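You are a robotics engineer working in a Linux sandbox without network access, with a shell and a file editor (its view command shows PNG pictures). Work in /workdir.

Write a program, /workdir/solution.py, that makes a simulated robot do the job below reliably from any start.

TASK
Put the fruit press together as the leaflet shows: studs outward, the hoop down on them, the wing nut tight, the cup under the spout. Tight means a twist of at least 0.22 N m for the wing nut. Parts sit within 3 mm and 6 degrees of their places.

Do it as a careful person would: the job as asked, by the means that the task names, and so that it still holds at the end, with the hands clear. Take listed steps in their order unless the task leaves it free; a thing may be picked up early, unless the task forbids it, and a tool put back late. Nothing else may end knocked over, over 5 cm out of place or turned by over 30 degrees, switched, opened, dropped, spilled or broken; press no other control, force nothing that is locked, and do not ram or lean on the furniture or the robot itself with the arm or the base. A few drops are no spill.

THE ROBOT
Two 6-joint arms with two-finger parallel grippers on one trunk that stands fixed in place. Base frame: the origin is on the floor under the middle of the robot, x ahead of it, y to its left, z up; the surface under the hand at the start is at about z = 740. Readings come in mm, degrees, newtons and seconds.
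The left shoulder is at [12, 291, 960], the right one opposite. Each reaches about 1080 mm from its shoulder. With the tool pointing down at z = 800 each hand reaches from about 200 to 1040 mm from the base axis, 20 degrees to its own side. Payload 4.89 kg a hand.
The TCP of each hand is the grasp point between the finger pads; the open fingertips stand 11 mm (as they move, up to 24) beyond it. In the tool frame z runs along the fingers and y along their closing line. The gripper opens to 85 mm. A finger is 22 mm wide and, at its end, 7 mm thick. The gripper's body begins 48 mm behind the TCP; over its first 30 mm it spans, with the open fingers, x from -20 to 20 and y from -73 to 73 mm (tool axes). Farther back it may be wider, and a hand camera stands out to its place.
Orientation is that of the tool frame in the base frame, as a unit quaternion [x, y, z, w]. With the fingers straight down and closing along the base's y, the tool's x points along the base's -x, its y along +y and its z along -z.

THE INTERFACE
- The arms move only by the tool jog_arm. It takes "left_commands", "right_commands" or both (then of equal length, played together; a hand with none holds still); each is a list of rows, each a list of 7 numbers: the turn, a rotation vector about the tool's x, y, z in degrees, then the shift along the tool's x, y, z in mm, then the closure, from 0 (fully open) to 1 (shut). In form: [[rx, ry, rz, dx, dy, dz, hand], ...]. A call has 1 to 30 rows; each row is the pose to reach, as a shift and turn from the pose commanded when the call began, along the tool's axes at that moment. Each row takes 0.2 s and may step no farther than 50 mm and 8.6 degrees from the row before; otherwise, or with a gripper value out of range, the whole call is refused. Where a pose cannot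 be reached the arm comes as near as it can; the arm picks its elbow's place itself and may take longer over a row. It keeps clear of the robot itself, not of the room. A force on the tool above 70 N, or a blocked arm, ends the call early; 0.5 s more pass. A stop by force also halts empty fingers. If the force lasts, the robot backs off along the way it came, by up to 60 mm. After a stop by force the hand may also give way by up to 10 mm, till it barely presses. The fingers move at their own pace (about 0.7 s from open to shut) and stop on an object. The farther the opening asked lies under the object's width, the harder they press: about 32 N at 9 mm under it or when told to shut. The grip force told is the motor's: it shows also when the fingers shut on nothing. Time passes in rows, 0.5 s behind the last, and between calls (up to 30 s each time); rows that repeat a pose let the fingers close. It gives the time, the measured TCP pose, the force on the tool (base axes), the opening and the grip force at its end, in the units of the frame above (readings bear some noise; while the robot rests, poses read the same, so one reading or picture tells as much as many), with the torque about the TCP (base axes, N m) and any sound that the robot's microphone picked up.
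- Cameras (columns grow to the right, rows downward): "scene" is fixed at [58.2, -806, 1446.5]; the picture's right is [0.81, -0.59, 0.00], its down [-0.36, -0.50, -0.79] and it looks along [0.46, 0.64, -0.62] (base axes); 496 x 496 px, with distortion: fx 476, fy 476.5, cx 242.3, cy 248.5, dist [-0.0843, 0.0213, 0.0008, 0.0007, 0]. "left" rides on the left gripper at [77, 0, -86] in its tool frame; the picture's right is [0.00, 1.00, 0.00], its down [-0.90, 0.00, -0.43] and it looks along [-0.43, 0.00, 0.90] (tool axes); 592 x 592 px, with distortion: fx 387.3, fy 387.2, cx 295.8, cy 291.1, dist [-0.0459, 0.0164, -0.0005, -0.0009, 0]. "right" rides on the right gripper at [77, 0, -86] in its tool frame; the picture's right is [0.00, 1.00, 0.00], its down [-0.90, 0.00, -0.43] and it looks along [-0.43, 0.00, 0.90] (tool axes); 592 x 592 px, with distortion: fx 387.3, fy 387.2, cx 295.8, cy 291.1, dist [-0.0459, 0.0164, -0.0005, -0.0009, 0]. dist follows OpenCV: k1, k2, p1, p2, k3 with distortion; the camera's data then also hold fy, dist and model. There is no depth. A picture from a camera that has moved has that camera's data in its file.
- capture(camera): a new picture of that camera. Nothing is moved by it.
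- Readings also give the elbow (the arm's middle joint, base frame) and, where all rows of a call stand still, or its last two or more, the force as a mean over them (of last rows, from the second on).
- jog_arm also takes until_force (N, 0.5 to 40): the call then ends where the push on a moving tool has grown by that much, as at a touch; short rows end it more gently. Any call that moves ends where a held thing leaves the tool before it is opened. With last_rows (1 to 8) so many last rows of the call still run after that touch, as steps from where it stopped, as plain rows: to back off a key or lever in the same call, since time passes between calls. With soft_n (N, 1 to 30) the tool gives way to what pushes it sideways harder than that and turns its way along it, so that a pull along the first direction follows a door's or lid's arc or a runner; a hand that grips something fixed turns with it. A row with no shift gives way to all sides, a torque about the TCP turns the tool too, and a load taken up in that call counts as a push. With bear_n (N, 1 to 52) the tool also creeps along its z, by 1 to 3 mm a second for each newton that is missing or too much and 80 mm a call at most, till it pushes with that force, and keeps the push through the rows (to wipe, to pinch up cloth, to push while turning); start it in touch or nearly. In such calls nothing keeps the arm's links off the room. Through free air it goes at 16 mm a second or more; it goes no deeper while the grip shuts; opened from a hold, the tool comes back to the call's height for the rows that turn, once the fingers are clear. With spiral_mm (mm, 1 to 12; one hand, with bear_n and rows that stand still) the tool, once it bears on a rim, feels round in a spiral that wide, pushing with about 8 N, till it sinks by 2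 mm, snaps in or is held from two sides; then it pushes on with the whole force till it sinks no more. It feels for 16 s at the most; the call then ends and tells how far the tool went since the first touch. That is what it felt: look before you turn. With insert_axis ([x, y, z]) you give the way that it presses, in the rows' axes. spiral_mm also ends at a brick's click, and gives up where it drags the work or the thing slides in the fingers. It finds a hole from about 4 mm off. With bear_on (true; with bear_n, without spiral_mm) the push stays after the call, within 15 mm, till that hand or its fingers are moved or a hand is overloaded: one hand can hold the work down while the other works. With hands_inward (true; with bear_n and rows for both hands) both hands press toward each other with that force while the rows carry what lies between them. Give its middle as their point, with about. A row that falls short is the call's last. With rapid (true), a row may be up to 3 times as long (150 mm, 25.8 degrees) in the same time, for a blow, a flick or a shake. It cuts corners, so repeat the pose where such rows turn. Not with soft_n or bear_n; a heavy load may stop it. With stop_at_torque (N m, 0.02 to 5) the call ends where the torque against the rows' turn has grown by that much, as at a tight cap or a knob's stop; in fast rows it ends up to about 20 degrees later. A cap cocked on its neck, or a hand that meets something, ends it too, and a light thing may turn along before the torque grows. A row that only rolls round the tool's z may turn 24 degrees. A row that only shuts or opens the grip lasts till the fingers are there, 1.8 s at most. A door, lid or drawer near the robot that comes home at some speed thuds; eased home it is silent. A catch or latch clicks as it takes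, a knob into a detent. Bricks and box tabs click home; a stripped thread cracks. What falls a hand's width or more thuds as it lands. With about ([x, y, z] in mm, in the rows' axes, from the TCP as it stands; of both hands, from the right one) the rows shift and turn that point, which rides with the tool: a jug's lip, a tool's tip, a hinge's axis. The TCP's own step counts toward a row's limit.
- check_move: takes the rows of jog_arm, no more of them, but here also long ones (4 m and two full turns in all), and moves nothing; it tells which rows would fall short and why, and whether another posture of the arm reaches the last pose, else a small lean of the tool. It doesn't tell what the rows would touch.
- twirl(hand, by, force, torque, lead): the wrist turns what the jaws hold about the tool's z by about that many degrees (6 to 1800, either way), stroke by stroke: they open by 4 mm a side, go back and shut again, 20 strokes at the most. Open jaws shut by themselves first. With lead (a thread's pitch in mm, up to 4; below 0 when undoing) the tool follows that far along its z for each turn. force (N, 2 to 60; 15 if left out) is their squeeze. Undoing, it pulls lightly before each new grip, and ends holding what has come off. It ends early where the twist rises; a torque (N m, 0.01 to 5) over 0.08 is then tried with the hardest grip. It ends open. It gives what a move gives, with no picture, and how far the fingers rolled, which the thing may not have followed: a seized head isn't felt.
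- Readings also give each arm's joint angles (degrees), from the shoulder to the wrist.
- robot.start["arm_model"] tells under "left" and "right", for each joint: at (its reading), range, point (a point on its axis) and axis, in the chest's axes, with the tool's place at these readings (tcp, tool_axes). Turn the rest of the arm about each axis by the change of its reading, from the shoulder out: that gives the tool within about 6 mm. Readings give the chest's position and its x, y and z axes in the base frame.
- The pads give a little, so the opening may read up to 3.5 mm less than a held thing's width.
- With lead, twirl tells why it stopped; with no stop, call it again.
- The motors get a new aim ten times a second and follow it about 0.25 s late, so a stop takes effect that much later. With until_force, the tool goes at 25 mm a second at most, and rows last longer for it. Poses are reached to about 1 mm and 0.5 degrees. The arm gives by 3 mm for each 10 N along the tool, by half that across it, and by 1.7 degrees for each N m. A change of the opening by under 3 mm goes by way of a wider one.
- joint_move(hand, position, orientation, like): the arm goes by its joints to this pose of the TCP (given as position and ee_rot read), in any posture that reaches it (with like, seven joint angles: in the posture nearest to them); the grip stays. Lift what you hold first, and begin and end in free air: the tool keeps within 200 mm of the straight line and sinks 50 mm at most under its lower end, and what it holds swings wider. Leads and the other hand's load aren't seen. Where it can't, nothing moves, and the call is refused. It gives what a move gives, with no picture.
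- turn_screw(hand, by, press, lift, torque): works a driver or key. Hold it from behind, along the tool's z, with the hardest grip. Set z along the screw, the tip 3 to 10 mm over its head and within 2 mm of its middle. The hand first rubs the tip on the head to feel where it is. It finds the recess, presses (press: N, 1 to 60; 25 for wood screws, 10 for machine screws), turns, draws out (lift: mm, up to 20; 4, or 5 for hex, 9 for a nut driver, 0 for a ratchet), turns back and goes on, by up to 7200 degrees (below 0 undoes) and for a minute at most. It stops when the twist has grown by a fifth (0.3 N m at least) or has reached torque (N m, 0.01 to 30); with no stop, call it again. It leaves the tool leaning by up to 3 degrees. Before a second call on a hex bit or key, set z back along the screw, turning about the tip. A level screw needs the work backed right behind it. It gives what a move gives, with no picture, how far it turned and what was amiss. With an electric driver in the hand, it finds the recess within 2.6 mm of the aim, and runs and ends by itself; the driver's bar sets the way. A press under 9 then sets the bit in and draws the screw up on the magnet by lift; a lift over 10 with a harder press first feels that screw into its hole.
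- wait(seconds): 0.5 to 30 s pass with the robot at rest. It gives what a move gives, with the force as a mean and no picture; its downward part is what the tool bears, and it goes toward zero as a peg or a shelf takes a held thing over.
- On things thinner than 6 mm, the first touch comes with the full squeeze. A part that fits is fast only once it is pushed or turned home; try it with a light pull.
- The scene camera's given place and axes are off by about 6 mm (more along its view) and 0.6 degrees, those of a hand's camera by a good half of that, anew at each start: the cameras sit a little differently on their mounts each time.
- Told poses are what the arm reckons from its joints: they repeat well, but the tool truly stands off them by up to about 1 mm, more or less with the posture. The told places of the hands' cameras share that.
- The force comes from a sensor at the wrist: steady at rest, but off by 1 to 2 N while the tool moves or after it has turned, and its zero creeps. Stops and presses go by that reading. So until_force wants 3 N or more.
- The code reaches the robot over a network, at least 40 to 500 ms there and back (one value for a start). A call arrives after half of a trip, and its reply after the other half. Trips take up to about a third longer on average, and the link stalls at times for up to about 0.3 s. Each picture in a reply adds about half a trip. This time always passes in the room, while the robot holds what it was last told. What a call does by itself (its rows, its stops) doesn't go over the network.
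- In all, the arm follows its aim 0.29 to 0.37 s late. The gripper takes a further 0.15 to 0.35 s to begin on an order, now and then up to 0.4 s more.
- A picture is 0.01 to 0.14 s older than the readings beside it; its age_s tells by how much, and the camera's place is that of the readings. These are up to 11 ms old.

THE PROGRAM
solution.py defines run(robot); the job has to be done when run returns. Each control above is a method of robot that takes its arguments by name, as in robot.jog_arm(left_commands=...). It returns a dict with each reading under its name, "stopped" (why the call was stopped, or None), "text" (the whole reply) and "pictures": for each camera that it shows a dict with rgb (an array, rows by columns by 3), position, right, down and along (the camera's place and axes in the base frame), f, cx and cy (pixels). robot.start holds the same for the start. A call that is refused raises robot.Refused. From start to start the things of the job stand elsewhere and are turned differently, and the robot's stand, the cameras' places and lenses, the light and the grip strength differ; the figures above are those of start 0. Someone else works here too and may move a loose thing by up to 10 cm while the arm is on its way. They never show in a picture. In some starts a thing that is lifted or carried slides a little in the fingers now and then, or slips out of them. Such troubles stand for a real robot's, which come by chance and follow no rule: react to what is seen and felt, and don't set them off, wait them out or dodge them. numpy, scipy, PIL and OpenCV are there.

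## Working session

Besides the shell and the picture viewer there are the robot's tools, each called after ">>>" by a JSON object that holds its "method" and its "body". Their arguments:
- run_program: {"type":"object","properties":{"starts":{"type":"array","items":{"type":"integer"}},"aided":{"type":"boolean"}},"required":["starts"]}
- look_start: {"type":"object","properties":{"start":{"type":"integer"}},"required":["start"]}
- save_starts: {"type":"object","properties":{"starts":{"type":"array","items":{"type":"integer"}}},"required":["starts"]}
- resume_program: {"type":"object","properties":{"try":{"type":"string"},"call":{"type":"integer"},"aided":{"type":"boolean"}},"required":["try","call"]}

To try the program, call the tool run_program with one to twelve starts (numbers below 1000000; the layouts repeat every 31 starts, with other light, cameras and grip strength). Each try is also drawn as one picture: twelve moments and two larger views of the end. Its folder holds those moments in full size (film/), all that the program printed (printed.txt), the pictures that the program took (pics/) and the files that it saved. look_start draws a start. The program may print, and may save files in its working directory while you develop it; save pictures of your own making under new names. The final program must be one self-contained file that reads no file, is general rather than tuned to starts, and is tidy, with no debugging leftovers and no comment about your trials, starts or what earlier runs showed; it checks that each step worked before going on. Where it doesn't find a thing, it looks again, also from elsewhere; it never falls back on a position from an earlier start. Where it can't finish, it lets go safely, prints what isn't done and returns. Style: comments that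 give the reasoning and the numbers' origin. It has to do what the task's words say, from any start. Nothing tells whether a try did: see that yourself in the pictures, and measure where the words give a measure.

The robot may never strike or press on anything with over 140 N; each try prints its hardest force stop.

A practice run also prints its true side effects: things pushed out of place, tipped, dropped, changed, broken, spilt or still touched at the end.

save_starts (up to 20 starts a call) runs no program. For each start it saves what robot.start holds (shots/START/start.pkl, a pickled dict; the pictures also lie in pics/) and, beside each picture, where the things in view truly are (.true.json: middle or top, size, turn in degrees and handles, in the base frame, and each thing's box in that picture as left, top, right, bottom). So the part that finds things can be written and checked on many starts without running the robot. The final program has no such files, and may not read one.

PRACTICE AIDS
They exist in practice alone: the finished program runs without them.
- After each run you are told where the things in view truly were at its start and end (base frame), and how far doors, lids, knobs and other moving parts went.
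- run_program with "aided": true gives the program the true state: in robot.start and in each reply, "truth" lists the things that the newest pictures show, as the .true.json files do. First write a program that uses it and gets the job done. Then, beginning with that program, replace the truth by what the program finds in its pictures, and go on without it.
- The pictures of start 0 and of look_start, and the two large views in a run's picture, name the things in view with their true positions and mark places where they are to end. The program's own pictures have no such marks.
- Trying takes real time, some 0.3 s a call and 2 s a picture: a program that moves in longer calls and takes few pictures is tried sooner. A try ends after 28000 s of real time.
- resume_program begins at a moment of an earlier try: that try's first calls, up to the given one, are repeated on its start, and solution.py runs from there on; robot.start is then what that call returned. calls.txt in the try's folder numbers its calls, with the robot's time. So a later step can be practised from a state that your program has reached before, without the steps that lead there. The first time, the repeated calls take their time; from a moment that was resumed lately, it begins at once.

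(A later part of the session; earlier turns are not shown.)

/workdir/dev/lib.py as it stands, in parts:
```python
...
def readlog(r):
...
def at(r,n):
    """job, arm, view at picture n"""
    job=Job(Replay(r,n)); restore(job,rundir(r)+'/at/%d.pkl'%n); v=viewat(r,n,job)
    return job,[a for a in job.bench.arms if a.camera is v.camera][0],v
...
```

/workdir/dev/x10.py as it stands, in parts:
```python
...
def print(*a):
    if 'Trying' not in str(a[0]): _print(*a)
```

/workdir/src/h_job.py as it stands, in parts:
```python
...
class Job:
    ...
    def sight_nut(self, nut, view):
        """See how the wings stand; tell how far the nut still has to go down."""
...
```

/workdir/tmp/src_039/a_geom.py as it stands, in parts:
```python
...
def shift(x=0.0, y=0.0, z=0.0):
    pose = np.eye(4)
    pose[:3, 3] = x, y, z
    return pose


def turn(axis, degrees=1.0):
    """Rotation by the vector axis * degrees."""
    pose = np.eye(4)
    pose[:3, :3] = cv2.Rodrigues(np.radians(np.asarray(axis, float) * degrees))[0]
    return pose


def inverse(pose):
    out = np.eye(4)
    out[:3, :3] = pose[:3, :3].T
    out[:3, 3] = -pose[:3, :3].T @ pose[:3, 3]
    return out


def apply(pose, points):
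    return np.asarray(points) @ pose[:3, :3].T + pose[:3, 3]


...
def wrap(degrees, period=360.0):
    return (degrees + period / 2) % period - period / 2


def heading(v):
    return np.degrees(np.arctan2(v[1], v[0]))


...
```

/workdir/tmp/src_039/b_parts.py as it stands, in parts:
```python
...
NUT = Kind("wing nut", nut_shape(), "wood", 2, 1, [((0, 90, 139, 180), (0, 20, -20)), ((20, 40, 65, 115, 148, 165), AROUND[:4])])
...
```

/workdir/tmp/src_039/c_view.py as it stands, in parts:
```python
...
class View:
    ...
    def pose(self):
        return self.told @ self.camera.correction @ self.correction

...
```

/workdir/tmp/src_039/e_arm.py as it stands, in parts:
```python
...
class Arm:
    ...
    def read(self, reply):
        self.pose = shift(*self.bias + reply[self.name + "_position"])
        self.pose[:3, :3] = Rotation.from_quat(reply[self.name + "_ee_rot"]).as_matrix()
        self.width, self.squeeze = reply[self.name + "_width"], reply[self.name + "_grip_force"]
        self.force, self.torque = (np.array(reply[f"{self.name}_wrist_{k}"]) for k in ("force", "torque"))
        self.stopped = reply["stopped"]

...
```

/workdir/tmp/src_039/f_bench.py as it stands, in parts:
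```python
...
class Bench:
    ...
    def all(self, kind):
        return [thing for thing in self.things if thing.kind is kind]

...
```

>>> {"method": "run_program", "body": {"starts": [1133,1127,1120,1139,1103,250,254,1125], "aided": true}}

```text
start 1133: the program ran to its end; ended at 819 s after 349 calls; force stops 0; side effects: none; picture: runs/040_start1133/film.png
truly, at the start (base frame, mm): press base middle [610.0, 44.0, 825.0], turned -91.0 degrees; basket stave middle [416.0, 605.0, 789.0], turned -133.0 degrees; basket stave middle [614.0, 266.0, 789.0], turned 64.0 degrees; basket stave middle [328.0, 380.0, 789.0], turned -59.0 degrees; basket stave middle [549.0, 262.0, 789.0], turned -144.0 degrees; basket stave middle [343.0, 237.0, 789.0], turned -146.0 degrees; basket stave middle [486.0, 404.0, 789.0], turned -110.0 degrees; basket stave middle [487.0, 349.0, 789.0], turned -71.0 degrees; basket stave middle [330.0, 303.0, 789.0], turned -40.0 degrees; basket stave middle [716.0, 277.0, 789.0], turned -88.0 degrees; basket stave middle [497.0, 547.0, 789.0], turned 79.0 degrees; iron hoop middle [651.0, 451.0, 748.0], turned 129.0 degrees; half round board middle [351.0, -398.0, 754.0], turned 69.0 degrees; notched block middle [624.0, -460.0, 757.0], turned 131.0 degrees; plain block middle [568.0, -185.0, 757.0], turned -155.0 degrees; half round board middle [459.0, -218.0, 754.0], turned -75.0 degrees
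truly, at the end (base frame, mm): press base middle [610.0, 44.0, 825.0], turned -91.0 degrees; basket stave middle [416.0, 605.0, 789.0], turned -133.0 degrees; basket stave middle [614.0, 266.0, 789.0], turned 64.0 degrees; basket stave middle [328.0, 380.0, 789.0], turned -59.0 degrees; basket stave middle [549.0, 262.0, 789.0], turned -144.0 degrees; basket stave middle [343.0, 237.0, 789.0], turned -146.0 degrees; basket stave middle [486.0, 404.0, 789.0], turned -110.0 degrees; basket stave middle [487.0, 349.0, 789.0], turned -71.0 degrees; basket stave middle [330.0, 303.0, 789.0], turned -40.0 degrees; basket stave middle [716.0, 277.0, 789.0], turned -88.0 degrees; basket stave middle [497.0, 547.0, 789.0], turned 79.0 degrees; iron hoop middle [651.0, 451.0, 748.0], turned 129.0 degrees; half round board middle [572.0, 81.0, 818.0], turned 89.0 degrees; notched block middle [611.0, 108.0, 835.0], turned 90.0 degrees; plain block middle [584.0, 79.0, 861.0], turned -180.0 degrees; half round board middle [651.0, 80.0, 818.0], turned -91.0 degrees
Trying again: the half-round board is not where it was.
The press is put together.

start 1127: the program ran to its end; ended at 759 s after 341 calls; force stops 0; side effects: none; picture: runs/040_start1127/film.png
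truly, at the start (base frame, mm): press base middle [604.0, 130.0, 825.0], turned 90.0 degrees; basket stave middle [542.0, 663.0, 789.0], turned -52.0 degrees; basket stave middle [444.0, 630.0, 789.0], turned 37.0 degrees; basket stave middle [592.0, 376.0, 789.0], turned 65.0 degrees; basket stave middle [427.0, 317.0, 789.0], turned -156.0 degrees; basket stave middle [543.0, 476.0, 789.0], turned 113.0 degrees; basket stave middle [488.0, 560.0, 789.0], turned -97.0 degrees; basket stave middle [322.0, 353.0, 789.0], turned 78.0 degrees; basket stave middle [649.0, 327.0, 789.0], turned -19.0 degrees; basket stave middle [496.0, 398.0, 789.0], turned -102.0 degrees; basket stave middle [396.0, 710.0, 789.0], turned -65.0 degrees; iron hoop middle [720.0, 581.0, 748.0], turned 152.0 degrees; half round board middle [361.0, -181.0, 754.0], turned 38.0 degrees; notched block middle [515.0, -84.0, 757.0], turned 86.0 degrees; plain block middle [584.0, -177.0, 757.0], turned 167.0 degrees; half round board middle [494.0, -206.0, 754.0], turned -79.0 degrees
truly, at the end (base frame, mm): press base middle [604.0, 130.0, 825.0], turned 90.0 degrees; basket stave middle [542.0, 663.0, 789.0], turned -52.0 degrees; basket stave middle [444.0, 630.0, 789.0], turned 37.0 degrees; basket stave middle [592.0, 376.0, 789.0], turned 65.0 degrees; basket stave middle [427.0, 317.0, 789.0], turned -156.0 degrees; basket stave middle [543.0, 476.0, 789.0], turned 113.0 degrees; basket stave middle [488.0, 560.0, 789.0], turned -97.0 degrees; basket stave middle [322.0, 353.0, 789.0], turned 78.0 degrees; basket stave middle [649.0, 327.0, 789.0], turned -19.0 degrees; basket stave middle [496.0, 398.0, 789.0], turned -102.0 degrees; basket stave middle [396.0, 710.0, 789.0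], turned -65.0 degrees; iron hoop middle [720.0, 581.0, 748.0], turned 152.0 degrees; half round board middle [565.0, 94.0, 818.0], turned 90.0 degrees; notched block middle [603.0, 121.0, 835.0], turned 90.0 degrees; plain block middle [577.0, 94.0, 861.0], turned -178.0 degrees; half round board middle [643.0, 94.0, 818.0], turned -89.0 degrees
The press is put together.

start 1120: the program ran to its end; ended at 808 s after 364 calls; force stops 0; side effects: none; picture: runs/040_start1120/film.png
truly, at the start (base frame, mm): press base middle [789.0, 20.0, 825.0], turned -87.0 degrees; basket stave middle [619.0, 196.0, 789.0], turned 80.0 degrees; basket stave middle [528.0, 390.0, 789.0], turned -57.0 degrees; basket stave middle [561.0, 552.0, 789.0], turned 129.0 degrees; basket stave middle [881.0, 216.0, 789.0], turned -44.0 degrees; basket stave middle [834.0, 504.0, 789.0], turned -158.0 degrees; basket stave middle [629.0, 553.0, 789.0], turned -92.0 degrees; basket stave middle [712.0, 519.0, 789.0], turned -26.0 degrees; basket stave middle [538.0, 257.0, 789.0], turned 17.0 degrees; basket stave middle [781.0, 521.0, 789.0], turned -101.0 degrees; basket stave middle [696.0, 226.0, 789.0], turned 95.0 degrees; iron hoop middle [814.0, 365.0, 748.0], turned -88.0 degrees; half round board middle [566.0, -213.0, 754.0], turned 83.0 degrees; notched block middle [839.0, -202.0, 757.0], turned -65.0 degrees; plain block middle [885.0, -341.0, 757.0], turned 162.0 degrees; half round board middle [696.0, -267.0, 754.0], turned -67.0 degrees
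truly, at the end (base frame, mm): press base middle [789.0, 20.0, 825.0], turned -87.0 degrees; basket stave middle [619.0, 196.0, 789.0], turned 80.0 degrees; basket stave middle [528.0, 390.0, 789.0], turned -57.0 degrees; basket stave middle [561.0, 552.0, 789.0], turned 129.0 degrees; basket stave middle [881.0, 216.0, 789.0], turned -44.0 degrees; basket stave middle [834.0, 504.0, 789.0], turned -158.0 degrees; basket stave middle [629.0, 553.0, 789.0], turned -92.0 degrees; basket stave middle [712.0, 519.0, 789.0], turned -26.0 degrees; basket stave middle [538.0, 257.0, 789.0], turned 17.0 degrees; basket stave middle [781.0, 521.0, 789.0], turned -101.0 degrees; basket stave middle [696.0, 226.0, 789.0], turned 95.0 degrees; iron hoop middle [814.0, 365.0, 748.0], turned -88.0 degrees; half round board middle [826.0, 58.0, 818.0], turned -87.0 degrees; notched block middle [786.0, 84.0, 835.0], turned -87.0 degrees; plain block middle [761.0, 54.0, 861.0], turned -176.0 degrees; half round board middle [749.0, 54.0, 818.0], turned 93.0 degrees
The press is put together.

start 1139: the program ran to its end; ended at 763 s after 374 calls; force stops 0; side effects: none; picture: runs/040_start1139/film.png
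truly, at the start (base frame, mm): press base middle [770.0, -56.0, 825.0], turned -90.0 degrees; basket stave middle [731.0, 476.0, 789.0], turned 79.0 degrees; basket stave middle [601.0, 152.0, 799.0], turned -76.0 degrees; basket stave middle [816.0, 143.0, 789.0], turned -95.0 degrees; basket stave middle [715.0, 320.0, 789.0], turned -49.0 degrees; basket stave middle [559.0, -25.0, 789.0], turned -66.0 degrees; basket stave middle [738.0, 215.0, 789.0], turned 47.0 degrees; basket stave middle [528.0, 333.0, 789.0], turned 14.0 degrees; basket stave middle [703.0, 156.0, 789.0], turned -116.0 degrees; basket stave middle [955.0, 51.0, 789.0], turned -173.0 degrees; basket stave middle [647.0, 454.0, 789.0], turned -38.0 degrees; iron hoop middle [973.0, 298.0, 748.0], turned -162.0 degrees; half round board middle [604.0, -319.0, 754.0], turned 3.0 degrees; notched block middle [857.0, -306.0, 757.0], turned -110.0 degrees; plain block middle [853.0, -423.0, 757.0], turned -13.0 degrees; half round board middle [682.0, -511.0, 754.0], turned -66.0 degrees
truly, at the end (base frame, mm): press base middle [770.0, -56.0, 825.0], turned -90.0 degrees; basket stave middle [731.0, 476.0, 789.0], turned 79.0 degrees; basket stave middle [601.0, 152.0, 799.0], turned -76.0 degrees; basket stave middle [816.0, 143.0, 789.0], turned -95.0 degrees; basket stave middle [715.0, 320.0, 789.0], turned -49.0 degrees; basket stave middle [738.0, 215.0, 789.0], turned 47.0 degrees; basket stave middle [703.0, 156.0, 789.0], turned -116.0 degrees; basket stave middle [955.0, 51.0, 789.0], turned -173.0 degrees; basket stave middle [647.0, 454.0, 789.0], turned -38.0 degrees; iron hoop middle [973.0, 298.0, 748.0], turned -162.0 degrees; half round board middle [731.0, -20.0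, 818.0], turned 90.0 degrees; notched block middle [770.0, 7.0, 835.0], turned -90.0 degrees; plain block middle [798.0, -21.0, 861.0], turned -1.0 degrees; half round board middle [807.0, -22.0, 818.0], turned -90.0 degrees; notched block middle [769.0, -49.0, 835.0], turned 90.0 degrees; plain block middle [742.0, -20.0, 861.0], turned 179.0 degrees
Trying again: the right arm stopped short: stopped in row 17 (right hand): the held thing left the tool; the commanded pose is now the measured one.
The press is put together.

start 1103: the program ran to its end; ended at 1033 s after 477 calls; force stops 0; side effects: none; picture: runs/040_start1103/film.png
truly, at the start (base frame, mm): press base middle [520.0, 194.0, 825.0], turned -90.0 degrees; basket stave middle [279.0, 587.0, 789.0], turned -30.0 degrees; basket stave middle [329.0, 705.0, 789.0], turned 116.0 degrees; basket stave middle [362.0, 346.0, 789.0], turned -150.0 degrees; basket stave middle [308.0, 360.0, 789.0], turned 156.0 degrees; basket stave middle [479.0, 703.0, 789.0], turned 137.0 degrees; basket stave middle [588.0, 663.0, 789.0], turned 90.0 degrees; basket stave middle [633.0, 399.0, 789.0], turned -107.0 degrees; basket stave middle [491.0, 413.0, 789.0], turned 128.0 degrees; basket stave middle [447.0, 482.0, 789.0], turned 106.0 degrees; iron hoop middle [676.0, 529.0, 748.0], turned 179.0 degrees; half round board middle [339.0, -133.0, 754.0], turned -102.0 degrees; notched block middle [618.0, -7.0, 757.0], turned -78.0 degrees; plain block middle [525.0, -96.0, 757.0], turned 179.0 degrees; half round board middle [461.0, -117.0, 754.0], turned 87.0 degrees; notched block middle [486.0, -317.0, 757.0], turned 95.0 degrees
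truly, at the end (base frame, mm): press base middle [520.0, 194.0, 825.0], turned -90.0 degrees; basket stave middle [359.0, 760.0, 789.0], turned 9.0 degrees; basket stave middle [362.0, 346.0, 789.0], turned -150.0 degrees; basket stave middle [308.0, 360.0, 789.0], turned 156.0 degrees; basket stave middle [479.0, 703.0, 789.0], turned 137.0 degrees; basket stave middle [588.0, 663.0, 789.0], turned 90.0 degrees; basket stave middle [633.0, 399.0, 789.0], turned -107.0 degrees; basket stave middle [491.0, 413.0, 789.0], turned 128.0 degrees; basket stave middle [447.0, 482.0, 789.0], turned 106.0 degrees; iron hoop middle [676.0, 529.0, 748.0], turned 179.0 degrees; half round board middle [559.0, 230.0, 818.0], turned -90.0 degrees; notched block middle [521.0, 202.0, 835.0], turned -89.0 degrees; plain block middle [547.0, 231.0, 861.0], turned -177.0 degrees; half round board middle [481.0, 228.0, 818.0], turned 92.0 degrees; notched block middle [517.0, 257.0, 835.0], turned 92.0 degrees; plain block middle [491.0, 228.0, 861.0], turned -176.0 degrees
Trying again: the right arm stopped short: stopped in row 12 (right hand): the held thing left the tool; the commanded pose is now the measured one.
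Trying again: the left arm stopped short: stopped in row 2 (left hand): the held thing left the tool; the commanded pose is now the measured one.
The press is put together.

start 250: the program ran to its end; ended at 1044 s after 564 calls; force stops 0; side effects: none; picture: runs/040_start250/film.png
truly, at the start (base frame, mm): press base middle [613.0, -26.0, 825.0], turned -94.0 degrees; basket stave middle [437.0, 459.0, 789.0], turned -7.0 degrees; basket stave middle [498.0, 331.0, 789.0], turned -46.0 degrees; basket stave middle [319.0, 223.0, 789.0], turned 87.0 degrees; basket stave middle [564.0, 430.0, 789.0], turned 18.0 degrees; basket stave middle [369.0, -162.0, 789.0], turned -8.0 degrees; basket stave middle [509.0, 441.0, 789.0], turned -98.0 degrees; basket stave middle [464.0, 418.0, 789.0], turned 155.0 degrees; basket stave middle [340.0, 167.0, 789.0], turned -162.0 degrees; basket stave middle [515.0, 238.0, 789.0], turned 129.0 degrees; basket stave middle [513.0, 190.0, 789.0], turned 151.0 degrees; iron hoop middle [645.0, 261.0, 748.0], turned -176.0 degrees; half round board middle [388.0, -380.0, 754.0], turned -90.0 degrees; notched block middle [689.0, -261.0, 757.0], turned -135.0 degrees; plain block middle [613.0, -409.0, 757.0], turned 100.0 degrees; half round board middle [479.0, -480.0, 754.0], turned 78.0 degrees
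truly, at the end (base frame, mm): press base middle [613.0, -26.0, 825.0], turned -94.0 degrees; basket stave middle [437.0, 459.0, 789.0], turned -7.0 degrees; basket stave middle [498.0, 331.0, 789.0], turned -46.0 degrees; basket stave middle [319.0, 223.0, 789.0], turned 87.0 degrees; basket stave middle [564.0, 430.0, 789.0], turned 18.0 degrees; basket stave middle [369.0, -162.0, 789.0], turned -8.0 degrees; basket stave middle [509.0, 441.0, 789.0], turned -98.0 degrees; basket stave middle [464.0, 418.0, 789.0], turned 155.0 degrees; basket stave middle [340.0, 167.0, 789.0], turned -162.0 degrees; basket stave middle [515.0, 238.0, 789.0], turned 129.0 degrees; basket stave middle [513.0, 190.0, 789.0], turned 151.0 degrees; iron hoop middle [645.0, 261.0, 748.0], turned -176.0 degrees; half round board middle [654.0, 7.0, 818.0], turned -93.0 degrees; notched block middle [613.0, -17.0, 835.0], turned -96.0 degrees; plain block middle [587.0, 12.0, 861.0], turned 175.0 degrees; half round board middle [578.0, 15.0, 818.0], turned 86.0 degrees
Trying again: the left arm stopped short: stopped in row 2 (left hand): the held thing left the tool; the commanded pose is now the measured one.
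The press is put together.

start 254: the program ran to its end; ended at 2107 s after 1417 calls; force stops 0; side effects: none; picture: runs/040_start254/film.png
truly, at the start (base frame, mm): press base middle [911.0, -102.0, 825.0], turned -91.0 degrees; basket stave middle [805.0, 375.0, 789.0], turned -29.0 degrees; basket stave middle [979.0, 154.0, 789.0], turned -168.0 degrees; basket stave middle [665.0, 242.0, 789.0], turned -60.0 degrees; basket stave middle [713.0, 405.0, 789.0], turned 36.0 degrees; basket stave middle [679.0, 186.0, 789.0], turned 138.0 degrees; basket stave middle [830.0, 271.0, 789.0], turned 97.0 degrees; basket stave middle [676.0, 311.0, 789.0], turned -100.0 degrees; basket stave middle [890.0, 139.0, 789.0], turned 13.0 degrees; basket stave middle [756.0, 95.0, 799.0], turned -107.0 degrees; basket stave middle [795.0, 434.0, 789.0], turned -21.0 degrees; iron hoop middle [955.0, 305.0, 748.0], turned -179.0 degrees; half round board middle [796.0, -400.0, 754.0], turned -85.0 degrees; notched block middle [917.0, -506.0, 757.0], turned 74.0 degrees; plain block middle [801.0, -296.0, 757.0], turned 84.0 degrees; half round board middle [1062.0, -547.0, 754.0], turned -64.0 degrees
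truly, at the end (base frame, mm): press base middle [911.0, -102.0, 825.0], turned -91.0 degrees; basket stave middle [805.0, 375.0, 789.0], turned -29.0 degrees; basket stave middle [979.0, 154.0, 789.0], turned -168.0 degrees; basket stave middle [665.0, 242.0, 789.0], turned -60.0 degrees; basket stave middle [713.0, 405.0, 789.0], turned 36.0 degrees; basket stave middle [679.0, 186.0, 789.0], turned 138.0 degrees; basket stave middle [830.0, 271.0, 789.0], turned 97.0 degrees; basket stave middle [676.0, 311.0, 789.0], turned -100.0 degrees; basket stave middle [890.0, 139.0, 789.0], turned 13.0 degrees; basket stave middle [756.0, 95.0, 799.0], turned -107.0 degrees; basket stave middle [795.0, 434.0, 789.0], turned -21.0 degrees; iron hoop middle [955.0, 305.0, 748.0], turned -179.0 degrees; half round board middle [951.0, -68.0, 818.0], turned -89.0 degrees; notched block middle [911.0, -39.0, 835.0], turned 90.0 degrees; plain block middle [885.0, -67.0, 861.0], turned 4.0 degrees; half round board middle [874.0, -67.0, 818.0], turned 88.0 degrees
Trying again: the wing nut does not get tight.
The press is put together.

start 1125: the program ran to its end; ended at 746 s after 333 calls; force stops 0; side effects: none; picture: runs/040_start1125/film.png
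truly, at the start (base frame, mm): press base middle [580.0, 49.0, 825.0], turned -90.0 degrees; basket stave middle [493.0, 568.0, 789.0], turned 49.0 degrees; basket stave middle [522.0, 256.0, 789.0], turned -103.0 degrees; basket stave middle [547.0, 418.0, 789.0], turned 147.0 degrees; basket stave middle [397.0, 297.0, 799.0], turned -89.0 degrees; basket stave middle [333.0, 265.0, 789.0], turned 70.0 degrees; basket stave middle [426.0, 361.0, 799.0], turned 93.0 degrees; basket stave middle [623.0, 245.0, 789.0], turned -162.0 degrees; basket stave middle [699.0, 251.0, 789.0], turned -74.0 degrees; basket stave middle [335.0, 403.0, 789.0], turned -28.0 degrees; basket stave middle [338.0, 321.0, 789.0], turned 162.0 degrees; iron hoop middle [750.0, 419.0, 748.0], turned -108.0 degrees; half round board middle [375.0, -213.0, 754.0], turned -90.0 degrees; notched block middle [686.0, -214.0, 757.0], turned 174.0 degrees; plain block middle [498.0, -413.0, 757.0], turned 22.0 degrees; half round board middle [463.0, -236.0, 754.0], turned -87.0 degrees
truly, at the end (base frame, mm): press base middle [580.0, 49.0, 825.0], turned -90.0 degrees; basket stave middle [493.0, 568.0, 789.0], turned 49.0 degrees; basket stave middle [522.0, 256.0, 789.0], turned -103.0 degrees; basket stave middle [547.0, 418.0, 789.0], turned 147.0 degrees; basket stave middle [397.0, 297.0, 799.0], turned -89.0 degrees; basket stave middle [426.0, 361.0, 799.0], turned 93.0 degrees; basket stave middle [623.0, 245.0, 789.0], turned -162.0 degrees; basket stave middle [699.0, 251.0, 789.0], turned -74.0 degrees; basket stave middle [335.0, 403.0, 789.0], turned -28.0 degrees; basket stave middle [338.0, 321.0, 789.0], turned 162.0 degrees; iron hoop middle [750.0, 419.0, 748.0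], turned -108.0 degrees; half round board middle [541.0, 86.0, 818.0], turned 91.0 degrees; notched block middle [579.0, 113.0, 835.0], turned 91.0 degrees; plain block middle [552.0, 84.0, 861.0], turned -178.0 degrees; half round board middle [619.0, 87.0, 818.0], turned -89.0 degrees; notched block middle [582.0, 57.0, 835.0], turned -89.0 degrees
The press is put together.
```

```bash
cd /workdir; for s in 1133 1127 1120 1139 1103 250 1125; do echo "== $s"; grep -E "width|stroke|torque|~tq| nut " runs/040_start$s/notes.txt | awk '/stroke/{f=1} f' | python -c "
import sys,re
o=[]
for l in sys.stdin:
    w=l.split()
    if w[1]=='~tq': o.append(w[2].replace('0.','.'))
    elif w[1]=='width': o.append('\n'+w[0]+' w'+w[2])
    elif w[1]=='stroke': o.append('rows'+w[2]+(' STOP' if 'stopped' in l else '')+' roll'+w[-1])
    elif w[1]=='torque': o.append('TQ'+w[2])
    else: o.append('h'+w[-2])
print('\n'.join(' '.join(o).split('\n')[-6:]))
"; done
```

```text
== 1133
245 w23.10 rows42 STOP roll-63.75 TQ-0.06 h5.8] 
259 w24.80 rows37 roll-168.12 TQ0.04 h3.3] 
273 w23.10 rows42 roll-167.88 TQ0.02 h1.4] 
287 w24.80 rows25 roll-164.77 TQ0.03 h0.6] 
302 w23.10 rows42 STOP roll-35.12 TQ-0.08 h0.4] 
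315 w58.10 .12 .09 .15 .14 .17 .08 .13 .09 .02 .09 .17 .06 .16 .22 .22 .20 .25 .24 .33 .18 .18 .12 .23 .31 .28 .09 .31 .45 rows30 roll32.68 TQ0.38 h-0.1]
== 1127
247 w24.80 rows25 roll-164.01 TQ0.03 h3.4] 
262 w23.10 rows42 roll-163.25 TQ0.03 h3.3] 
277 w24.80 rows25 roll-162.83 TQ0.03 h0.8] 
290 w24.80 rows23 roll-166.87 TQ0.03 h-0.1] 
305 w23.10 rows42 STOP roll132.34 TQ-0.13 h-0.3] 
316 w58.10 .14 .10 .13 .08 .11 .11 .06 .11 .22 .20 .18 .14 .19 .34 .17 .07 .19 .25 .37 rows29 roll36.56 TQ0.37 h0]
== 1120
270 w23.30 rows42 roll-166.72 TQ0.05 h3.2] 
284 w24.70 rows25 roll-164.66 TQ0.04 h2.5] 
297 w24.70 rows23 roll-168.26 TQ0.04 h1.5] 
311 w23.30 rows42 roll-169.19 TQ0.03 h-0.1] 
327 w24.70 rows25 STOP roll-82.38 TQ-0.20 h-0.3] 
339 w58.10 .07 .15 .13 .17 .08 .08 .11 .20 .25 .23 .20 .27 .29 .31 .24 .33 .33 .35 rows25 roll3.67 TQ0.41 h-0.3]
== 1139
272 w23.30 rows42 roll-168.40 TQ0.04 h3.2] 
286 w24.70 rows25 roll-165.35 TQ0.03 h2.4] 
300 w23.30 rows42 roll-166.03 TQ0.04 h0.8] 
316 w24.70 rows25 roll-163.72 TQ0.02 h-0.2] 
330 w24.70 rows23 STOP roll-46.10 TQ-0.09 h0.2] 
341 w58.10 .07 .09 .12 .09 .13 .07 -.00 .05 .15 .16 .11 .16 .06 .15 .22 .16 .16 .06 .04 .23 .21 .26 .08 .20 .01 .37 rows26 roll5.54 TQ0.38 h0.2]
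== 1103
316 w58.00 -.06 -.09 -.00 -.05 -.08 -.09 -.02 -.02 -.01 -.04 -.09 -.01 -.02 -.03 -.02 -.08 -.08 -.08 -.07 -.11 -.02 -.09 -.04 -.09 -.02 -.08 -.02 -.01 -.03 -.09 -.08 -.04 -.04 -.11 -.05 -.09 -.06 -.03 -.06 -.07 -.02 -.02 -.02 -.01 -.06 rows22 roll-56.18 TQ0.00 h0.7] 
371 w24.80 rows25 roll-164.90 TQ0.03 h0.2] 
385 w24.80 rows23 STOP roll-31.00 TQ-0.08 h0] 
396 w58.00 .08 .05 .06 .09 .08 .08 .07 .09 .10 .22 .17 .09 .14 .11 .12 .18 .10 .08 .30 .25 .24 .28 .23 .23 .23 .23 .23 .13 .18 .18 -.04 .02 .00 .05 -.01 -.15 -.07 -.12 -.19 -.16 -.16 h-0.4] 
454 w24.80 rows36 STOP roll117.65 TQ-0.15 h0.2] 
465 w58.00 .16 .24 .17 .25 .33 .42 rows24 roll20.00 TQ0.40 h-0.2]
== 250
422 w24.90 rows36 STOP roll53.51 TQ-0.04 h0.5] 
433 w57.90 -.01 .10 .09 .09 .07 .10 .08 .03 .13 .10 .09 .12 .10 .11 .13 .14 .13 .16 .16 .11 .19 .17 .20 .19 .18 .19 .17 .13 .21 .22 .22 .28 .15 .19 .27 .31 .29 .30 .29 .28 .32 .29 .28 .27 .29 rows39 roll75.87 TQ0.19 h0] 
488 w24.90 rows42 STOP roll164.86 TQ-0.07 h-0.2] 
499 w57.90 .08 .14 .15 .17 .18 .13 .07 .16 .19 .18 .28 .14 .14 .09 .07 .09 .05 -.08 .02 -.03 -.10 -.17 -.31 -.19 -.12 -.12 h-0.6] 
542 w24.90 rows41 STOP roll135.92 TQ-0.09 h-0.2] 
553 w57.90 .06 .25 .35 .30 .36 rows29 roll61.69 TQ0.36 h-0.2]
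== 1125
246 w23.20 rows42 roll-167.24 TQ0.03 h3.4] 
260 w24.70 rows25 roll-164.37 TQ0.05 h2.5] 
273 w24.70 rows23 roll-167.13 TQ0.03 h1.6] 
287 w23.20 rows42 roll-168.32 TQ0.03 h-0.2] 
303 w24.70 rows25 STOP roll-44.09 TQ-0.14 h-0.4] 
314 w58.10 .12 .21 .14 .16 .15 .27 .25 .30 .23 .29 .24 .14 .38 rows27 roll30.46 TQ0.36 h-0.1]
```

```bash
cd /workdir && cat > dev/track3.py <<'E'
exec(open('/workdir/dev/lib.py').read())
for r in sys.argv[1:]:
    L=readlog(r); last=None
    ns=[n for n,l in enumerate(L) if l[0]=='jog_arm' and l[1].get('stop_at_torque')]
    print(r)
    for n in range(ns[0]-1,len(L)):
        l=L[n]; T=l[2].get('truth') or []
        P=[t for t in T if t['name']=='press base']
        if not P or not (l[0]=='capture' or n in ns or n==ns[0]-1): continue
        F=shift(*P[0]['centre'][:2],0)@turn(Z,P[0]['yaw'])@shift(-36)
        s=' | '.join('%s %4.0f %4.0f %2d'%(t['name'][:2],*apply(inverse(F),t['centre'])[:2],wrap(t['yaw']-P[0]['yaw'],90)) for t in T if t['name'][:2] in('ha','no','pl'))
        if s!=last: print(n,l[0][:3],'%.0f'%l[2]['clock'],s,[(t['yaw'],t['centre'][2]) for t in T if 'nut' in t['name']])
        last=s
E
python dev/track3.py 040_start1103 040_start1125 040_start1127 040_start250 040_start1139
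```

```text
040_start1103
207 jog 479 ha    0   38  0 | no   28    0  0 | pl    0   28  0 | ha    1  -39  0 | no  -28    1  0 []
209 jog 489 ha    0   38  0 | no   28    0  0 | pl    0   28  0 | ha    1  -39  0 | no  -28    0  0 []
235 jog 556 ha    0   38  0 | no   28    0  0 | pl    0   28  1 | ha    1  -39  0 | no  -28    0  0 []
277 jog 666 ha    0   38  0 | no   28    1  0 | pl    0   28  1 | ha    1  -39  0 | no  -28    0  0 []Traceback (most recent call last):
  File "/workdir/dev/track3.py", line 12, in <module>
    if s!=last: print(n,l[0][:3],'%.0f'%l[2]['clock'],s,[(t['yaw'],t['centre'][2]) for t in T if 'nut' in t['name']])
                                        ~~~~^^^^^^^^^
KeyError: 'clock'
```

```bash
cd /workdir; sed -i "s/l\[2\]\['clock'\]/l[2].get('clock',0)/" dev/track3.py; python dev/track3.py 040_start1103 040_start1125 040_start250 040_start1139 | cut -c1-130; ls dev
```

```text
040_start1103
207 jog 479 ha    0   38  0 | no   28    0  0 | pl    0   28  0 | ha    1  -39  0 | no  -28    1  0 []
209 jog 489 ha    0   38  0 | no   28    0  0 | pl    0   28  0 | ha    1  -39  0 | no  -28    0  0 []
235 jog 556 ha    0   38  0 | no   28    0  0 | pl    0   28  1 | ha    1  -39  0 | no  -28    0  0 []
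277 jog 666 ha    0   38  0 | no   28    1  0 | pl    0   28  1 | ha    1  -39  0 | no  -28    0  0 []
310 cap 0 ha    0   38  0 | no   28    1  0 | pl    0   28  1 | ha    1  -39  0 | no  -28    0  1 []
366 cap 0 ha    0   39  0 | no   28    1  0 | pl   -1   28  1 | ha    1  -39  1 | no  -28   -1  1 []
372 jog 844 ha    0   39  0 | no   28    1  1 | pl   -1   28  2 | ha    1  -39  1 | no  -28   -1  1 []
443 cap 0 ha    0   39  0 | no   28    1  1 | pl   -1   28  3 | ha    2  -39  2 | no  -27   -3  2 []
447 cap 0 ha    0   39  0 | no   28    1  1 | pl   -1   28  3 | ha    2  -39  2 []
449 cap 0 ha    0   39  0 | no   28    1  1 | pl   -1   28  3 | ha    2  -39  2 | no  -27   -3  2 []
460 cap 0 ha    0   39  0 | no   28    1  1 | pl   -1   27  3 | ha    2  -39  2 []
476 cap 0 ha    0   39  0 | no   28    1  1 | pl   -1   27  3 | ha    2  -39  2 | no  -27   -3  2 []
040_start1125
191 jog 417 ha    0  -38  0 | no  -28    0  1 | pl    2  -29  1 | ha    0   38  0 []
193 jog 427 ha   -1  -38  0 | no  -29    0  1 | pl    1  -29  1 | ha   -1   38  0 []
205 jog 454 ha   -1  -38  0 | no  -29   -1  1 | pl    1  -29  1 | ha   -1   38  0 []
220 jog 492 ha   -1  -38  0 | no  -28   -1  1 | pl    1  -29  1 | ha   -1   38  0 []
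247 jog 556 ha   -1  -39  0 | no  -28   -1  1 | pl    1  -29  1 | ha   -1   38  0 []
274 jog 620 ha   -1  -39  0 | no  -28   -1  1 | pl    1  -28  1 | ha   -1   38  0 []
280 cap 0 ha   -1  -39  0 | no  -28   -1  1 | pl    1  -29  1 | ha   -1   38  0 []
288 jog 654 ha   -1  -39  0 | no  -28   -1  1 | pl    1  -28  1 | ha   -1   38  0 []
292 jog 672 ha   -1  -39  0 | no  -28   -1  1 | pl    1  -28  2 | ha   -1   38  0 []
332 cap 0 ha   -1  -39  1 | no  -28   -1  1 | pl    1  -28  2 | ha   -2   39  1 []
040_start250
193 jog 407 ha    0   39  1 | no   28    0  1 | pl    1  -29  1 | ha   -0  -39  0 []
351 cap 0 ha    0   39  1 | no   28    0  1 | pl    1  -29  2 | ha    1  -39  0 []
417 cap 0 ha    0   40  1 | no   28    1  1 | pl    1  -29  2 | ha    1  -39  0 []
423 jog 839 ha    0   40  1 | no   28    1  1 | pl    2  -28  2 | ha    1  -40  0 []
483 cap 0 ha   -1   40  1 | no   28    0  1 | pl    1  -29  1 | ha   -1  -38  0 []
531 cap 0 ha    0   40  1 | no   27    0 -1 | pl   -0  -29 -1 | ha   -2  -38  0 []
543 jog 1011 ha    0   40  1 | no   27    0 -2 | pl   -0  -29 -1 | ha   -2  -38  0 []
563 cap 0 ha    0   39  1 | no   27   -1 -2 | pl   -0  -29 -1 | ha   -2  -38  0 []
040_start1139
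204 jog 408 ha    0  -39  0 | no  -27    1  0 | pl    1   28  0 | ha    0   38  0 []
233 jog 477 ha    0  -39  0 | no  -27    0  0 | pl    1   28  0 | ha    0   38  0 []
293 cap 0 ha    0  -39  0 | no  -27    0  0 | pl    1   28  1 | ha    0   38  0 []
372 cap 0 ha    0  -39  0 | no  -27    0  0 | pl    1   28 -1 | ha    2   37  0 []
arm0.py
basic.py
br.sh
build.sh
c_view_old.py
e1.py
e2.py
e3.py
e4.py
e5.py
ed.py
ends.py
final.sh
fl.py
flakes.py
last.sh
lib.py
meas.py
mont.py
n.sh
par.sh
rp.py
sum.sh
track.py
track2.py
track3.py
x1.py
x10.py
x11.py
x2.py
x3.py
x4.py
x5.py
x6.py
x7.py
x8.py
x9.py
xr.py
xs.py
z_dev.py
```

```bash
cd /workdir && cat > dev/tq.py <<'E'
exec(open('/workdir/dev/lib.py').read())
for d in sorted(sum([glob.glob(f'/workdir/runs/{a}*') for a in sys.argv[1:]],[])):
    r=os.path.basename(d)
    try: L=readlog(r)
    except Exception: continue
    ns=[n for n,l in enumerate(L) if l[0]=='jog_arm' and l[1].get('stop_at_torque')]
    if not ns: continue
    n=ns[-1]; h='left' if 'left_commands' in L[n][1] else 'right'; o=[]
    while n<len(L) and L[n][0]=='jog_arm':
        o.append((L[n][2][h+'_wrist_torque'][2],L[n][2][h+'_width']))
        if o[-1][1]>30: break
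        n+=1
    o=np.array(o); print(r[-4:],'w %.1f-%.1f'%(o[0,1],o[-2,1]),' '.join('%d'%round(100*(t-o[-1,0])) for t in o[1:-1,0]))
E
python dev/tq.py 037 030
```

```text
t175 w 24.9-24.9 5 3 -4 -7 -8 1 -10 -3 -11 -20 -13 -7 -2 11 23 29 29 29 22 20 18 18 16 19 20 18 22 31 72
t176 w 23.2-24.8 11 12 14 16 13 13 13 15 18 15 19 19 19 21 22 21 25 29 23 25 26 26 27 28 16 25 26 30 18 21 18 8 35 37
t177 w 24.8-24.8 1 -2 1 -1 -5 -5 -5 -8 -7 -12 -14 -13 4 8 5 8 10 10 10 12 14 16 19 21 6 22 21 14 19 23 22 19 26 29 29 22 23 16 22 15 11 16 6 32
t178 w 24.8-23.2 14 7 11 8 9 20 15 10 6 2 5 5 -1 2 -8 -4 -7 -12 -8 -3 12 23 18 20 19 26 30
t180 w 23.2-25.1 10 12 13 12 11 15 15 19 21 21 20 21 25 26 26 29 21 27 23 24 17 21 18 24 30 29 34 37 34 38 42
t182 w 23.3-24.7 19 18 13 24 18 21 15 17 21 19 29 22 28 23 18 26 20 18 20 25 20 23 21 37 43
t185 w 24.7-23.1 9 3 11 11 9 12 6 12 13 12 16 16 16 14 15 8 9 6 3 -3 0 -4 -10 -9 -10 3 18 24 18 23 21 26 29 34 34 30 36 30 45
t192 w 24.8-24.8 3 2 -2 -2 -1 -3 -1 -8 -5 -11 -10 -5 9 13 11 14 17 18 16 15 22 22 20 24 27 24 29 22 29 22 23 18 24 24 22 24 34 32 40
t203 w 24.8-23.5 7 6 5 9 7 3 8 6 7 10 7 9 0 2 -1 -6 -7 -4 -9 -10 -11 -2 12 7 8 16 8 7 8 9 16 13 12 22 15 22 36
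t218 w 24.8-23.2 11 5 8 5 0 -2 1 -3 -10 -10 -9 -15 -14 7 21 15 27 26 24 32
t224 w 23.1-23.1 6 8 8 8 11 10 14 5 14 11 15 11 15 20 15 18 15 23 15 23 25 20 33
t225 w 23.2-24.9 23 23 23 22 19 25 24 19 27 28 28 30 27 28 31 34 37 32 34 36 33 33 34 34 39 33 29 34 33 36 34 35 36 36 39 41 39 34 46 43 41 46 54
t227 w 23.0-23.0 12 14 17 16 14 16 17 20 21 19 22 21 24 18 24 33 30 31 37
t229 w 23.3-23.5 4 5 10 11 13 10 13 16 15 16 18 13 18 21 18 20 27 26 24 22 23 30 20 28 33
t230 w 24.8-24.8 16 15 20 14 13 8 7 7 1 4 0 -3 -2 -8 -10 5 19 22 21 19 21 20 23 25 21 17 34 26 23 26 35 34 32 34 27 27 24 27 24 21 20 16 25 28 30
t233 w 24.8-23.1 8 4 -6 -6 -2 -9 -14 -12 -5 -12 -3 -8 9 25 38
t236 w 24.8-23.2 -1 8 9 0 8 0 -5 -2 -12 -8 -7 -14 -12 -15 -18 -2 6 11 18 14 9 9 20 13 21 31
t241 w 23.0-23.0 12 13 14 11 14 12 16 21 16 19 24 22 25 25 33 25 30 27 28 39
t243 w 23.2-23.2 9 4 8 6 5 8 7 10 8 6 9 11 11 11 9 11 11 4 13 19 17 15 18 14 16 23 18 30 37
t245 w 23.1-24.8 15 16 17 20 22 8 18 20 12 6 11 15 13 28 16 24 28 25 27 8 39 30 30 34 39 33 31 29 29 24 26 32 24 9 19 35 30 43
```

```bash
cd /workdir && cat > dev/tq2.py <<'E'
exec(open('/workdir/dev/lib.py').read())
note=lambda *a:None
def nutyaw(r,n):
    job,a,v=at(r,n); nut=job.bench.all(NUT)[0]; h=job.sight_nut(nut,v); return heading(nut.pose[:,0]),h
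for r in sys.argv[1:]:
    L=readlog(r)
    ns=[n for n,l in enumerate(L) if l[0]=='jog_arm' and l[1].get('stop_at_torque')]
    n=ns[-1]; h='left' if 'left_commands' in L[n][1] else 'right'
    caps=[k for k,l in enumerate(L) if l[0]=='capture']
    c=[k for k in caps if k<n][-1:]+[k for k in caps if k>n][:2 if r[:3]=='040' else 1]
    Y=[nutyaw(r,k) for k in c]
    print(r,'nut turned',[round((a[0]-b[0]+20)%180-20) for a,b in zip(Y,Y[1:])],'h',np.round([y[1] for y in Y],2))
    for a,b in zip(c,c[1:]):
        S=[L[k][2] for k in range(a+1,b) if L[k][2][h+'_grip_force']>5]
        print('   hand',' '.join('%.0f/%.1f/%d'%(s[h+'_joint angles'][6]-S[0][h+'_joint angles'][6],s[h+'_width'],100*s[h+'_wrist_torque'][2]) for s in S[:2]+S[2:-1:3]+S[-1:]), 'F',S[0][h+'_grip_force'])
E
python dev/tq2.py 040_start1133 040_start1127 040_start1120 040_start1139 040_start1125 040_start250 037_start218 037_start224 037_start225 037_start227 037_start230 037_start233 037_start236 037_start241 037_start243 037_start245
```

```text
Traceback (most recent call last):
  File "/workdir/dev/tq2.py", line 11, in <module>
    Y=[nutyaw(r,k) for k in c]
       ~~~~~~^^^^^
  File "/workdir/dev/tq2.py", line 4, in nutyaw
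    job,a,v=at(r,n); nut=job.bench.all(NUT)[0]; h=job.sight_nut(nut,v); return heading(nut.pose[:,0]),h
                                                  ~~~~~~~~~~~~~^^^^^^^
  File "/workdir/src/h_job.py", line 380, in sight_nut
    raise Trouble("the wing nut is not on the spindle")
Trouble: the wing nut is not on the spindle
```

```bash
cd /workdir && cat dev/z_dev.py | head -70 | cut -c1-220; ls runs/040_start1133/at | sort -n | tail -5
```

```text
# ================= DEV ONLY
import pickle as _pk, time as _tm, os as _os, sys as _sys, traceback as _tb
np.set_printoptions(suppress=True, precision=1, linewidth=200)
cv2.setNumThreads(1)
_N=[0]; _LOG=[]; _CLK=[0.]; _QUIET=[True]
def _fmt(x):
    if isinstance(x,(float,np.floating)): return '%.2f'%x
    if isinstance(x,np.ndarray): return '['+' '.join('%.1f'%v for v in x.ravel()).replace('-0.0','0').replace('0.0','0')+']' if 0 else '['+' '.join('%g'%(round(float(v),1)+0) for v in x.ravel())+']'
    return str(x)
def note(*a):
    t='%d '%_N[0]+' '.join(map(_fmt,a))
    if _QUIET[0]: open('notes.txt','a').write(t+'\n')
    else: print(t)
def snapshot(job,name='snap'):
    if not _QUIET[0]: return
    _JOB[:]=[job]
    b=job.bench; seats=[s for ss in STEPS for s in ss]
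    _pk.dump(dict(things=[(t.kind.name,t.pose,seats.index(t.seat) if t.seat else None,t.lead) for t in b.things],table=b.table.shape.corners,middle=b.middle,
        cams=[(a.camera.correction,a.camera.casts) for a in b.arms],arms=[(a.bias,a.pictures,a.hold,b.things.index(a.load) if a.load in b.things else None,a.opening) for a in b.arms]),open(name+'%d.pkl'%_N[0],'wb'))
    if name=='snap': note('snap t=%.0f'%_CLK[0])
def restore(job,fn):
    d=_pk.load(open(fn,'rb')); b=job.bench; seats=[s for ss in STEPS for s in ss]
    K={k.name:k for k in list(globals().values()) if isinstance(k,Kind)}
    for n,p,s,l in d['things']:
        t=Thing(K[n],p); t.seat=None if s is None else seats[s]; t.lead=l; b.things.append(t)
    b.press=b.things[0]; lo,hi=d['table'].min(0),d['table'].max(0); b.middle=d['middle']
    b.table=Body(Shape(200).box(lo[0],hi[0],lo[1],hi[1],lo[2],hi[2]).finish(),np.eye(4))
    for a,(c,k) in zip(b.arms,d['cams']): a.camera.correction,a.camera.casts=c,k
    for a,(bi,n,h,l,o) in zip(b.arms,d.get('arms',[])):
        a.pose=shift(*bi-a.bias)@a.pose; a.bias,a.pictures,a.hold,a.load,a.opening=bi,n,h,None if l is None else b.things[l],o
_JOB=[]; _look=Arm.look
def _look2(s):
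    v=_look(s)
    if _JOB and _QUIET[0]: _os.makedirs('at',exist_ok=True); snapshot(_JOB[0],'at/')
    return v
Arm.look=_look2
def _strip(r):
    r=dict(r)
    if r.get('pictures'): r['pictures']={k:{a:b for a,b in v.items() if a!='rgb'} for k,v in r['pictures'].items()}
    return r
class _Rec:
    def __init__(s,robot):
        s._r=robot; s.start=robot.start; s.Refused=robot.Refused; s._f=open('log.pkl','wb'); _pk.dump(('start',{},_strip(s.start)),s._f)
    def __getattr__(s,name):
        def call(**kw):
            try: r=getattr(s._r,name)(**kw)
            except s.Refused as e: note('REFUSED',name,e); _pk.dump((name,kw,str(e)),s._f); raise
            _N[0]+=1; _CLK[0]=r.get('clock',_CLK[0]); s.last=r
            _pk.dump((name,kw,_strip(r)),s._f); s._f.flush()
            if r.get('stopped') and 'until_force' not in kw and 'stop_at_torque' not in kw: note('STOPPED',r['stopped'])
            return r
        return call
_run=run
def run(robot):
    t0=_tm.time(); c0=_tm.process_time(); robot=_Rec(robot)
    try:
        if 'experiment' in globals(): experiment(robot)
        else: _run(robot)
    except Exception: note('EXC',_tb.format_exc()[-900:]); print(_tb.format_exc()[-300:])
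    note('END real %.0f cpu %.0f clock %.0f'%(_tm.time()-t0,_tm.process_time()-c0,_CLK[0]))
DEBUG=[]
266.pkl
281.pkl
295.pkl
310.pkl
348.pkl
```

```bash
cd /workdir && sed -i 's/nut=job.bench.all(NUT)\[0\]; /nut=job.bench.all(NUT)[0]; nut.seat=STEPS[6][0]; /' dev/tq2.py && python dev/tq2.py 040_start1133 040_start1127 040_start1120 040_start1139 040_start1125 040_start250 037_start218 037_start224 037_start225 037_start227 037_start230 037_start233 037_start236 037_start241 037_start243 037_start245
```

```text
040_start1133 nut turned [31, 36] h [ 0.57  0.35 -0.1 ]
   hand 0/23.1/1 -84/23.1/3 -160/23.1/10 -205/23.1/-3 F 26.2
   hand 0/58.1/-4 -1/58.1/8 -2/58.1/5 -7/58.1/13 -11/58.1/5 -16/58.1/13 -20/58.1/18 -25/58.1/21 -29/58.1/14 -34/58.1/19 -38/58.5/5 -41/58.5/41 F 31.2
040_start1127 nut turned [39, 25] h [-0.09 -0.29 -0.01]
   hand 0/23.1/4 -36/23.1/-11 -36/23.1/-11 F 25.7
   hand 0/58.1/-2 -1/58.1/12 -3/58.1/8 -7/58.1/9 -12/58.1/9 -16/58.1/16 -20/58.1/32 -25/58.1/17 -28/58.1/35 F 30.9
040_start1120 nut turned [93, 23] h [-0.13 -0.31 -0.31]
   hand 0/24.7/-1 -80/24.7/5 -116/23.3/-19 F 31.3
   hand 0/58.1/5 -1/58.1/12 -3/58.1/20 -7/58.1/13 -12/58.1/25 -16/58.1/25 -20/58.1/36 -25/58.1/38 -26/58.1/40 F 33.1
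040_start1139 nut turned [63, 37] h [-0.19  0.22  0.23]
   hand 0/24.7/-1 63/24.7/-6 63/24.7/-6 F 39.4
   hand 0/58.1/1 1/58.1/8 3/58.1/10 7/58.1/14 12/58.1/6 16/58.1/12 21/58.1/16 25/58.1/17 30/58.1/24 34/58.1/9 39/58.1/38 F 39.9
040_start1125 nut turned [76, 17] h [-0.13 -0.37 -0.12]
   hand 0/24.7/-1 -79/24.7/-18 -79/24.7/-18 F 23.4
   hand 0/58.1/-4 -1/58.1/8 -3/58.1/17 -8/58.1/11 -12/58.1/26 -16/58.1/20 -19/58.1/34 F 23.8
040_start250 nut turned [1, 3] h [-0.56 -0.17 -0.16]
   hand 0/24.9/-7 -24/23.1/-7 -24/23.1/-7 F 23.9
   hand 0/57.9/1 -1/57.9/7 -2/57.9/26 -6/58.5/37 F 24.1
037_start218 nut turned [6] h [0.08 0.65]
   hand 0/24.8/-2 -1/24.8/-15 -2/24.8/13 -6/24.8/7 -11/24.5/3 -16/23.9/-8 -20/23.2/-12 -24/23.2/17 -29/23.2/26 -30/23.2/34 F 26.8
037_start224 nut turned [73] h [0.59 0.43]
   hand 0/23.1/-2 -37/23.1/-6 -38/23.1/9 -42/23.1/11 -47/23.1/17 -51/23.1/14 -56/23.1/18 -60/23.1/21 -65/23.1/18 -69/23.1/23 -71/23.1/36 F 30.4
037_start225 nut turned [87] h [0.42 0.55]
   hand 0/23.2/4 -35/23.2/-6 -36/23.2/13 -41/23.2/12 -45/23.2/14 -50/23.2/18 -55/23.2/17 -60/23.2/24 -64/23.2/24 -69/23.5/23 -73/23.5/28 -78/24.1/24 -82/24.4/24 -87/24.4/26 -92/24.9/28 -96/24.9/33 -100/24.9/44 F 20.4
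037_start227 nut turned [61] h [0.34 0.88]
   hand 0/23.0/-4 -32/23.0/-10 -34/23.0/9 -38/23.0/13 -42/23.0/14 -47/23.0/16 -52/23.0/21 -56/23.0/30 -60/23.0/34 F 35.7
037_start230 nut turned [107] h [ 1.16 -0.26]
   hand 0/24.8/-2 -77/24.8/-15 -78/24.8/12 -82/24.8/10 -87/24.8/3 -92/24.5/0 -96/23.9/-6 -101/23.2/1 -105/23.2/17 -109/23.2/16 -114/23.2/17 -118/23.2/22 -123/23.2/31 -127/23.6/30 -132/23.9/20 -137/24.5/17 -141/24.5/21 -144/24.8/26 F 33.3
037_start233 nut turned [-2] h [-0.19  0.62]
   hand 0/24.8/2 -2/24.8/-7 -2/24.8/8 -7/24.8/-6 -12/24.4/-14 -16/23.7/-12 -20/23.1/9 -23/23.1/38 F 31.6
037_start236 nut turned [15] h [0.51 0.47]
   hand 0/24.8/-5 -1/24.8/-25 -2/24.8/6 -6/24.8/7 -11/24.8/2 -16/24.4/-1 -20/24.0/-5 -24/23.2/5 -28/23.2/25 -33/23.2/16 -38/23.2/28 -39/23.2/38 F 37.4
037_start241 nut turned [60] h [0.3  1.54]
   hand 0/23.0/1 -33/23.0/-10 -34/23.0/11 -38/23.0/10 -43/23.0/15 -48/23.0/18 -52/23.0/24 -57/23.0/24 -62/23.0/27 -63/23.0/38 F 26.5
037_start243 nut turned [76] h [1.49 0.64]
   hand 0/23.2/0 -85/23.2/-4 -160/23.2/-5 -209/23.2/5 -213/23.2/6 -218/23.2/11 -222/23.2/10 -226/23.2/12 -230/23.2/12 -234/23.2/20 -239/23.2/19 -243/23.2/24 -248/23.2/38 F 26.8
037_start245 nut turned [125] h [1.41 0.04]
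   hand 0/23.1/3 80/23.1/1 160/23.1/2 263/23.1/12 267/23.1/17 272/23.1/15 276/23.1/3 281/23.1/10 285/23.1/21 290/23.1/24 294/23.1/27 299/23.4/36 303/24.1/26 308/24.1/23 312/24.5/6 317/24.8/27 318/24.8/40 F 30.9
```

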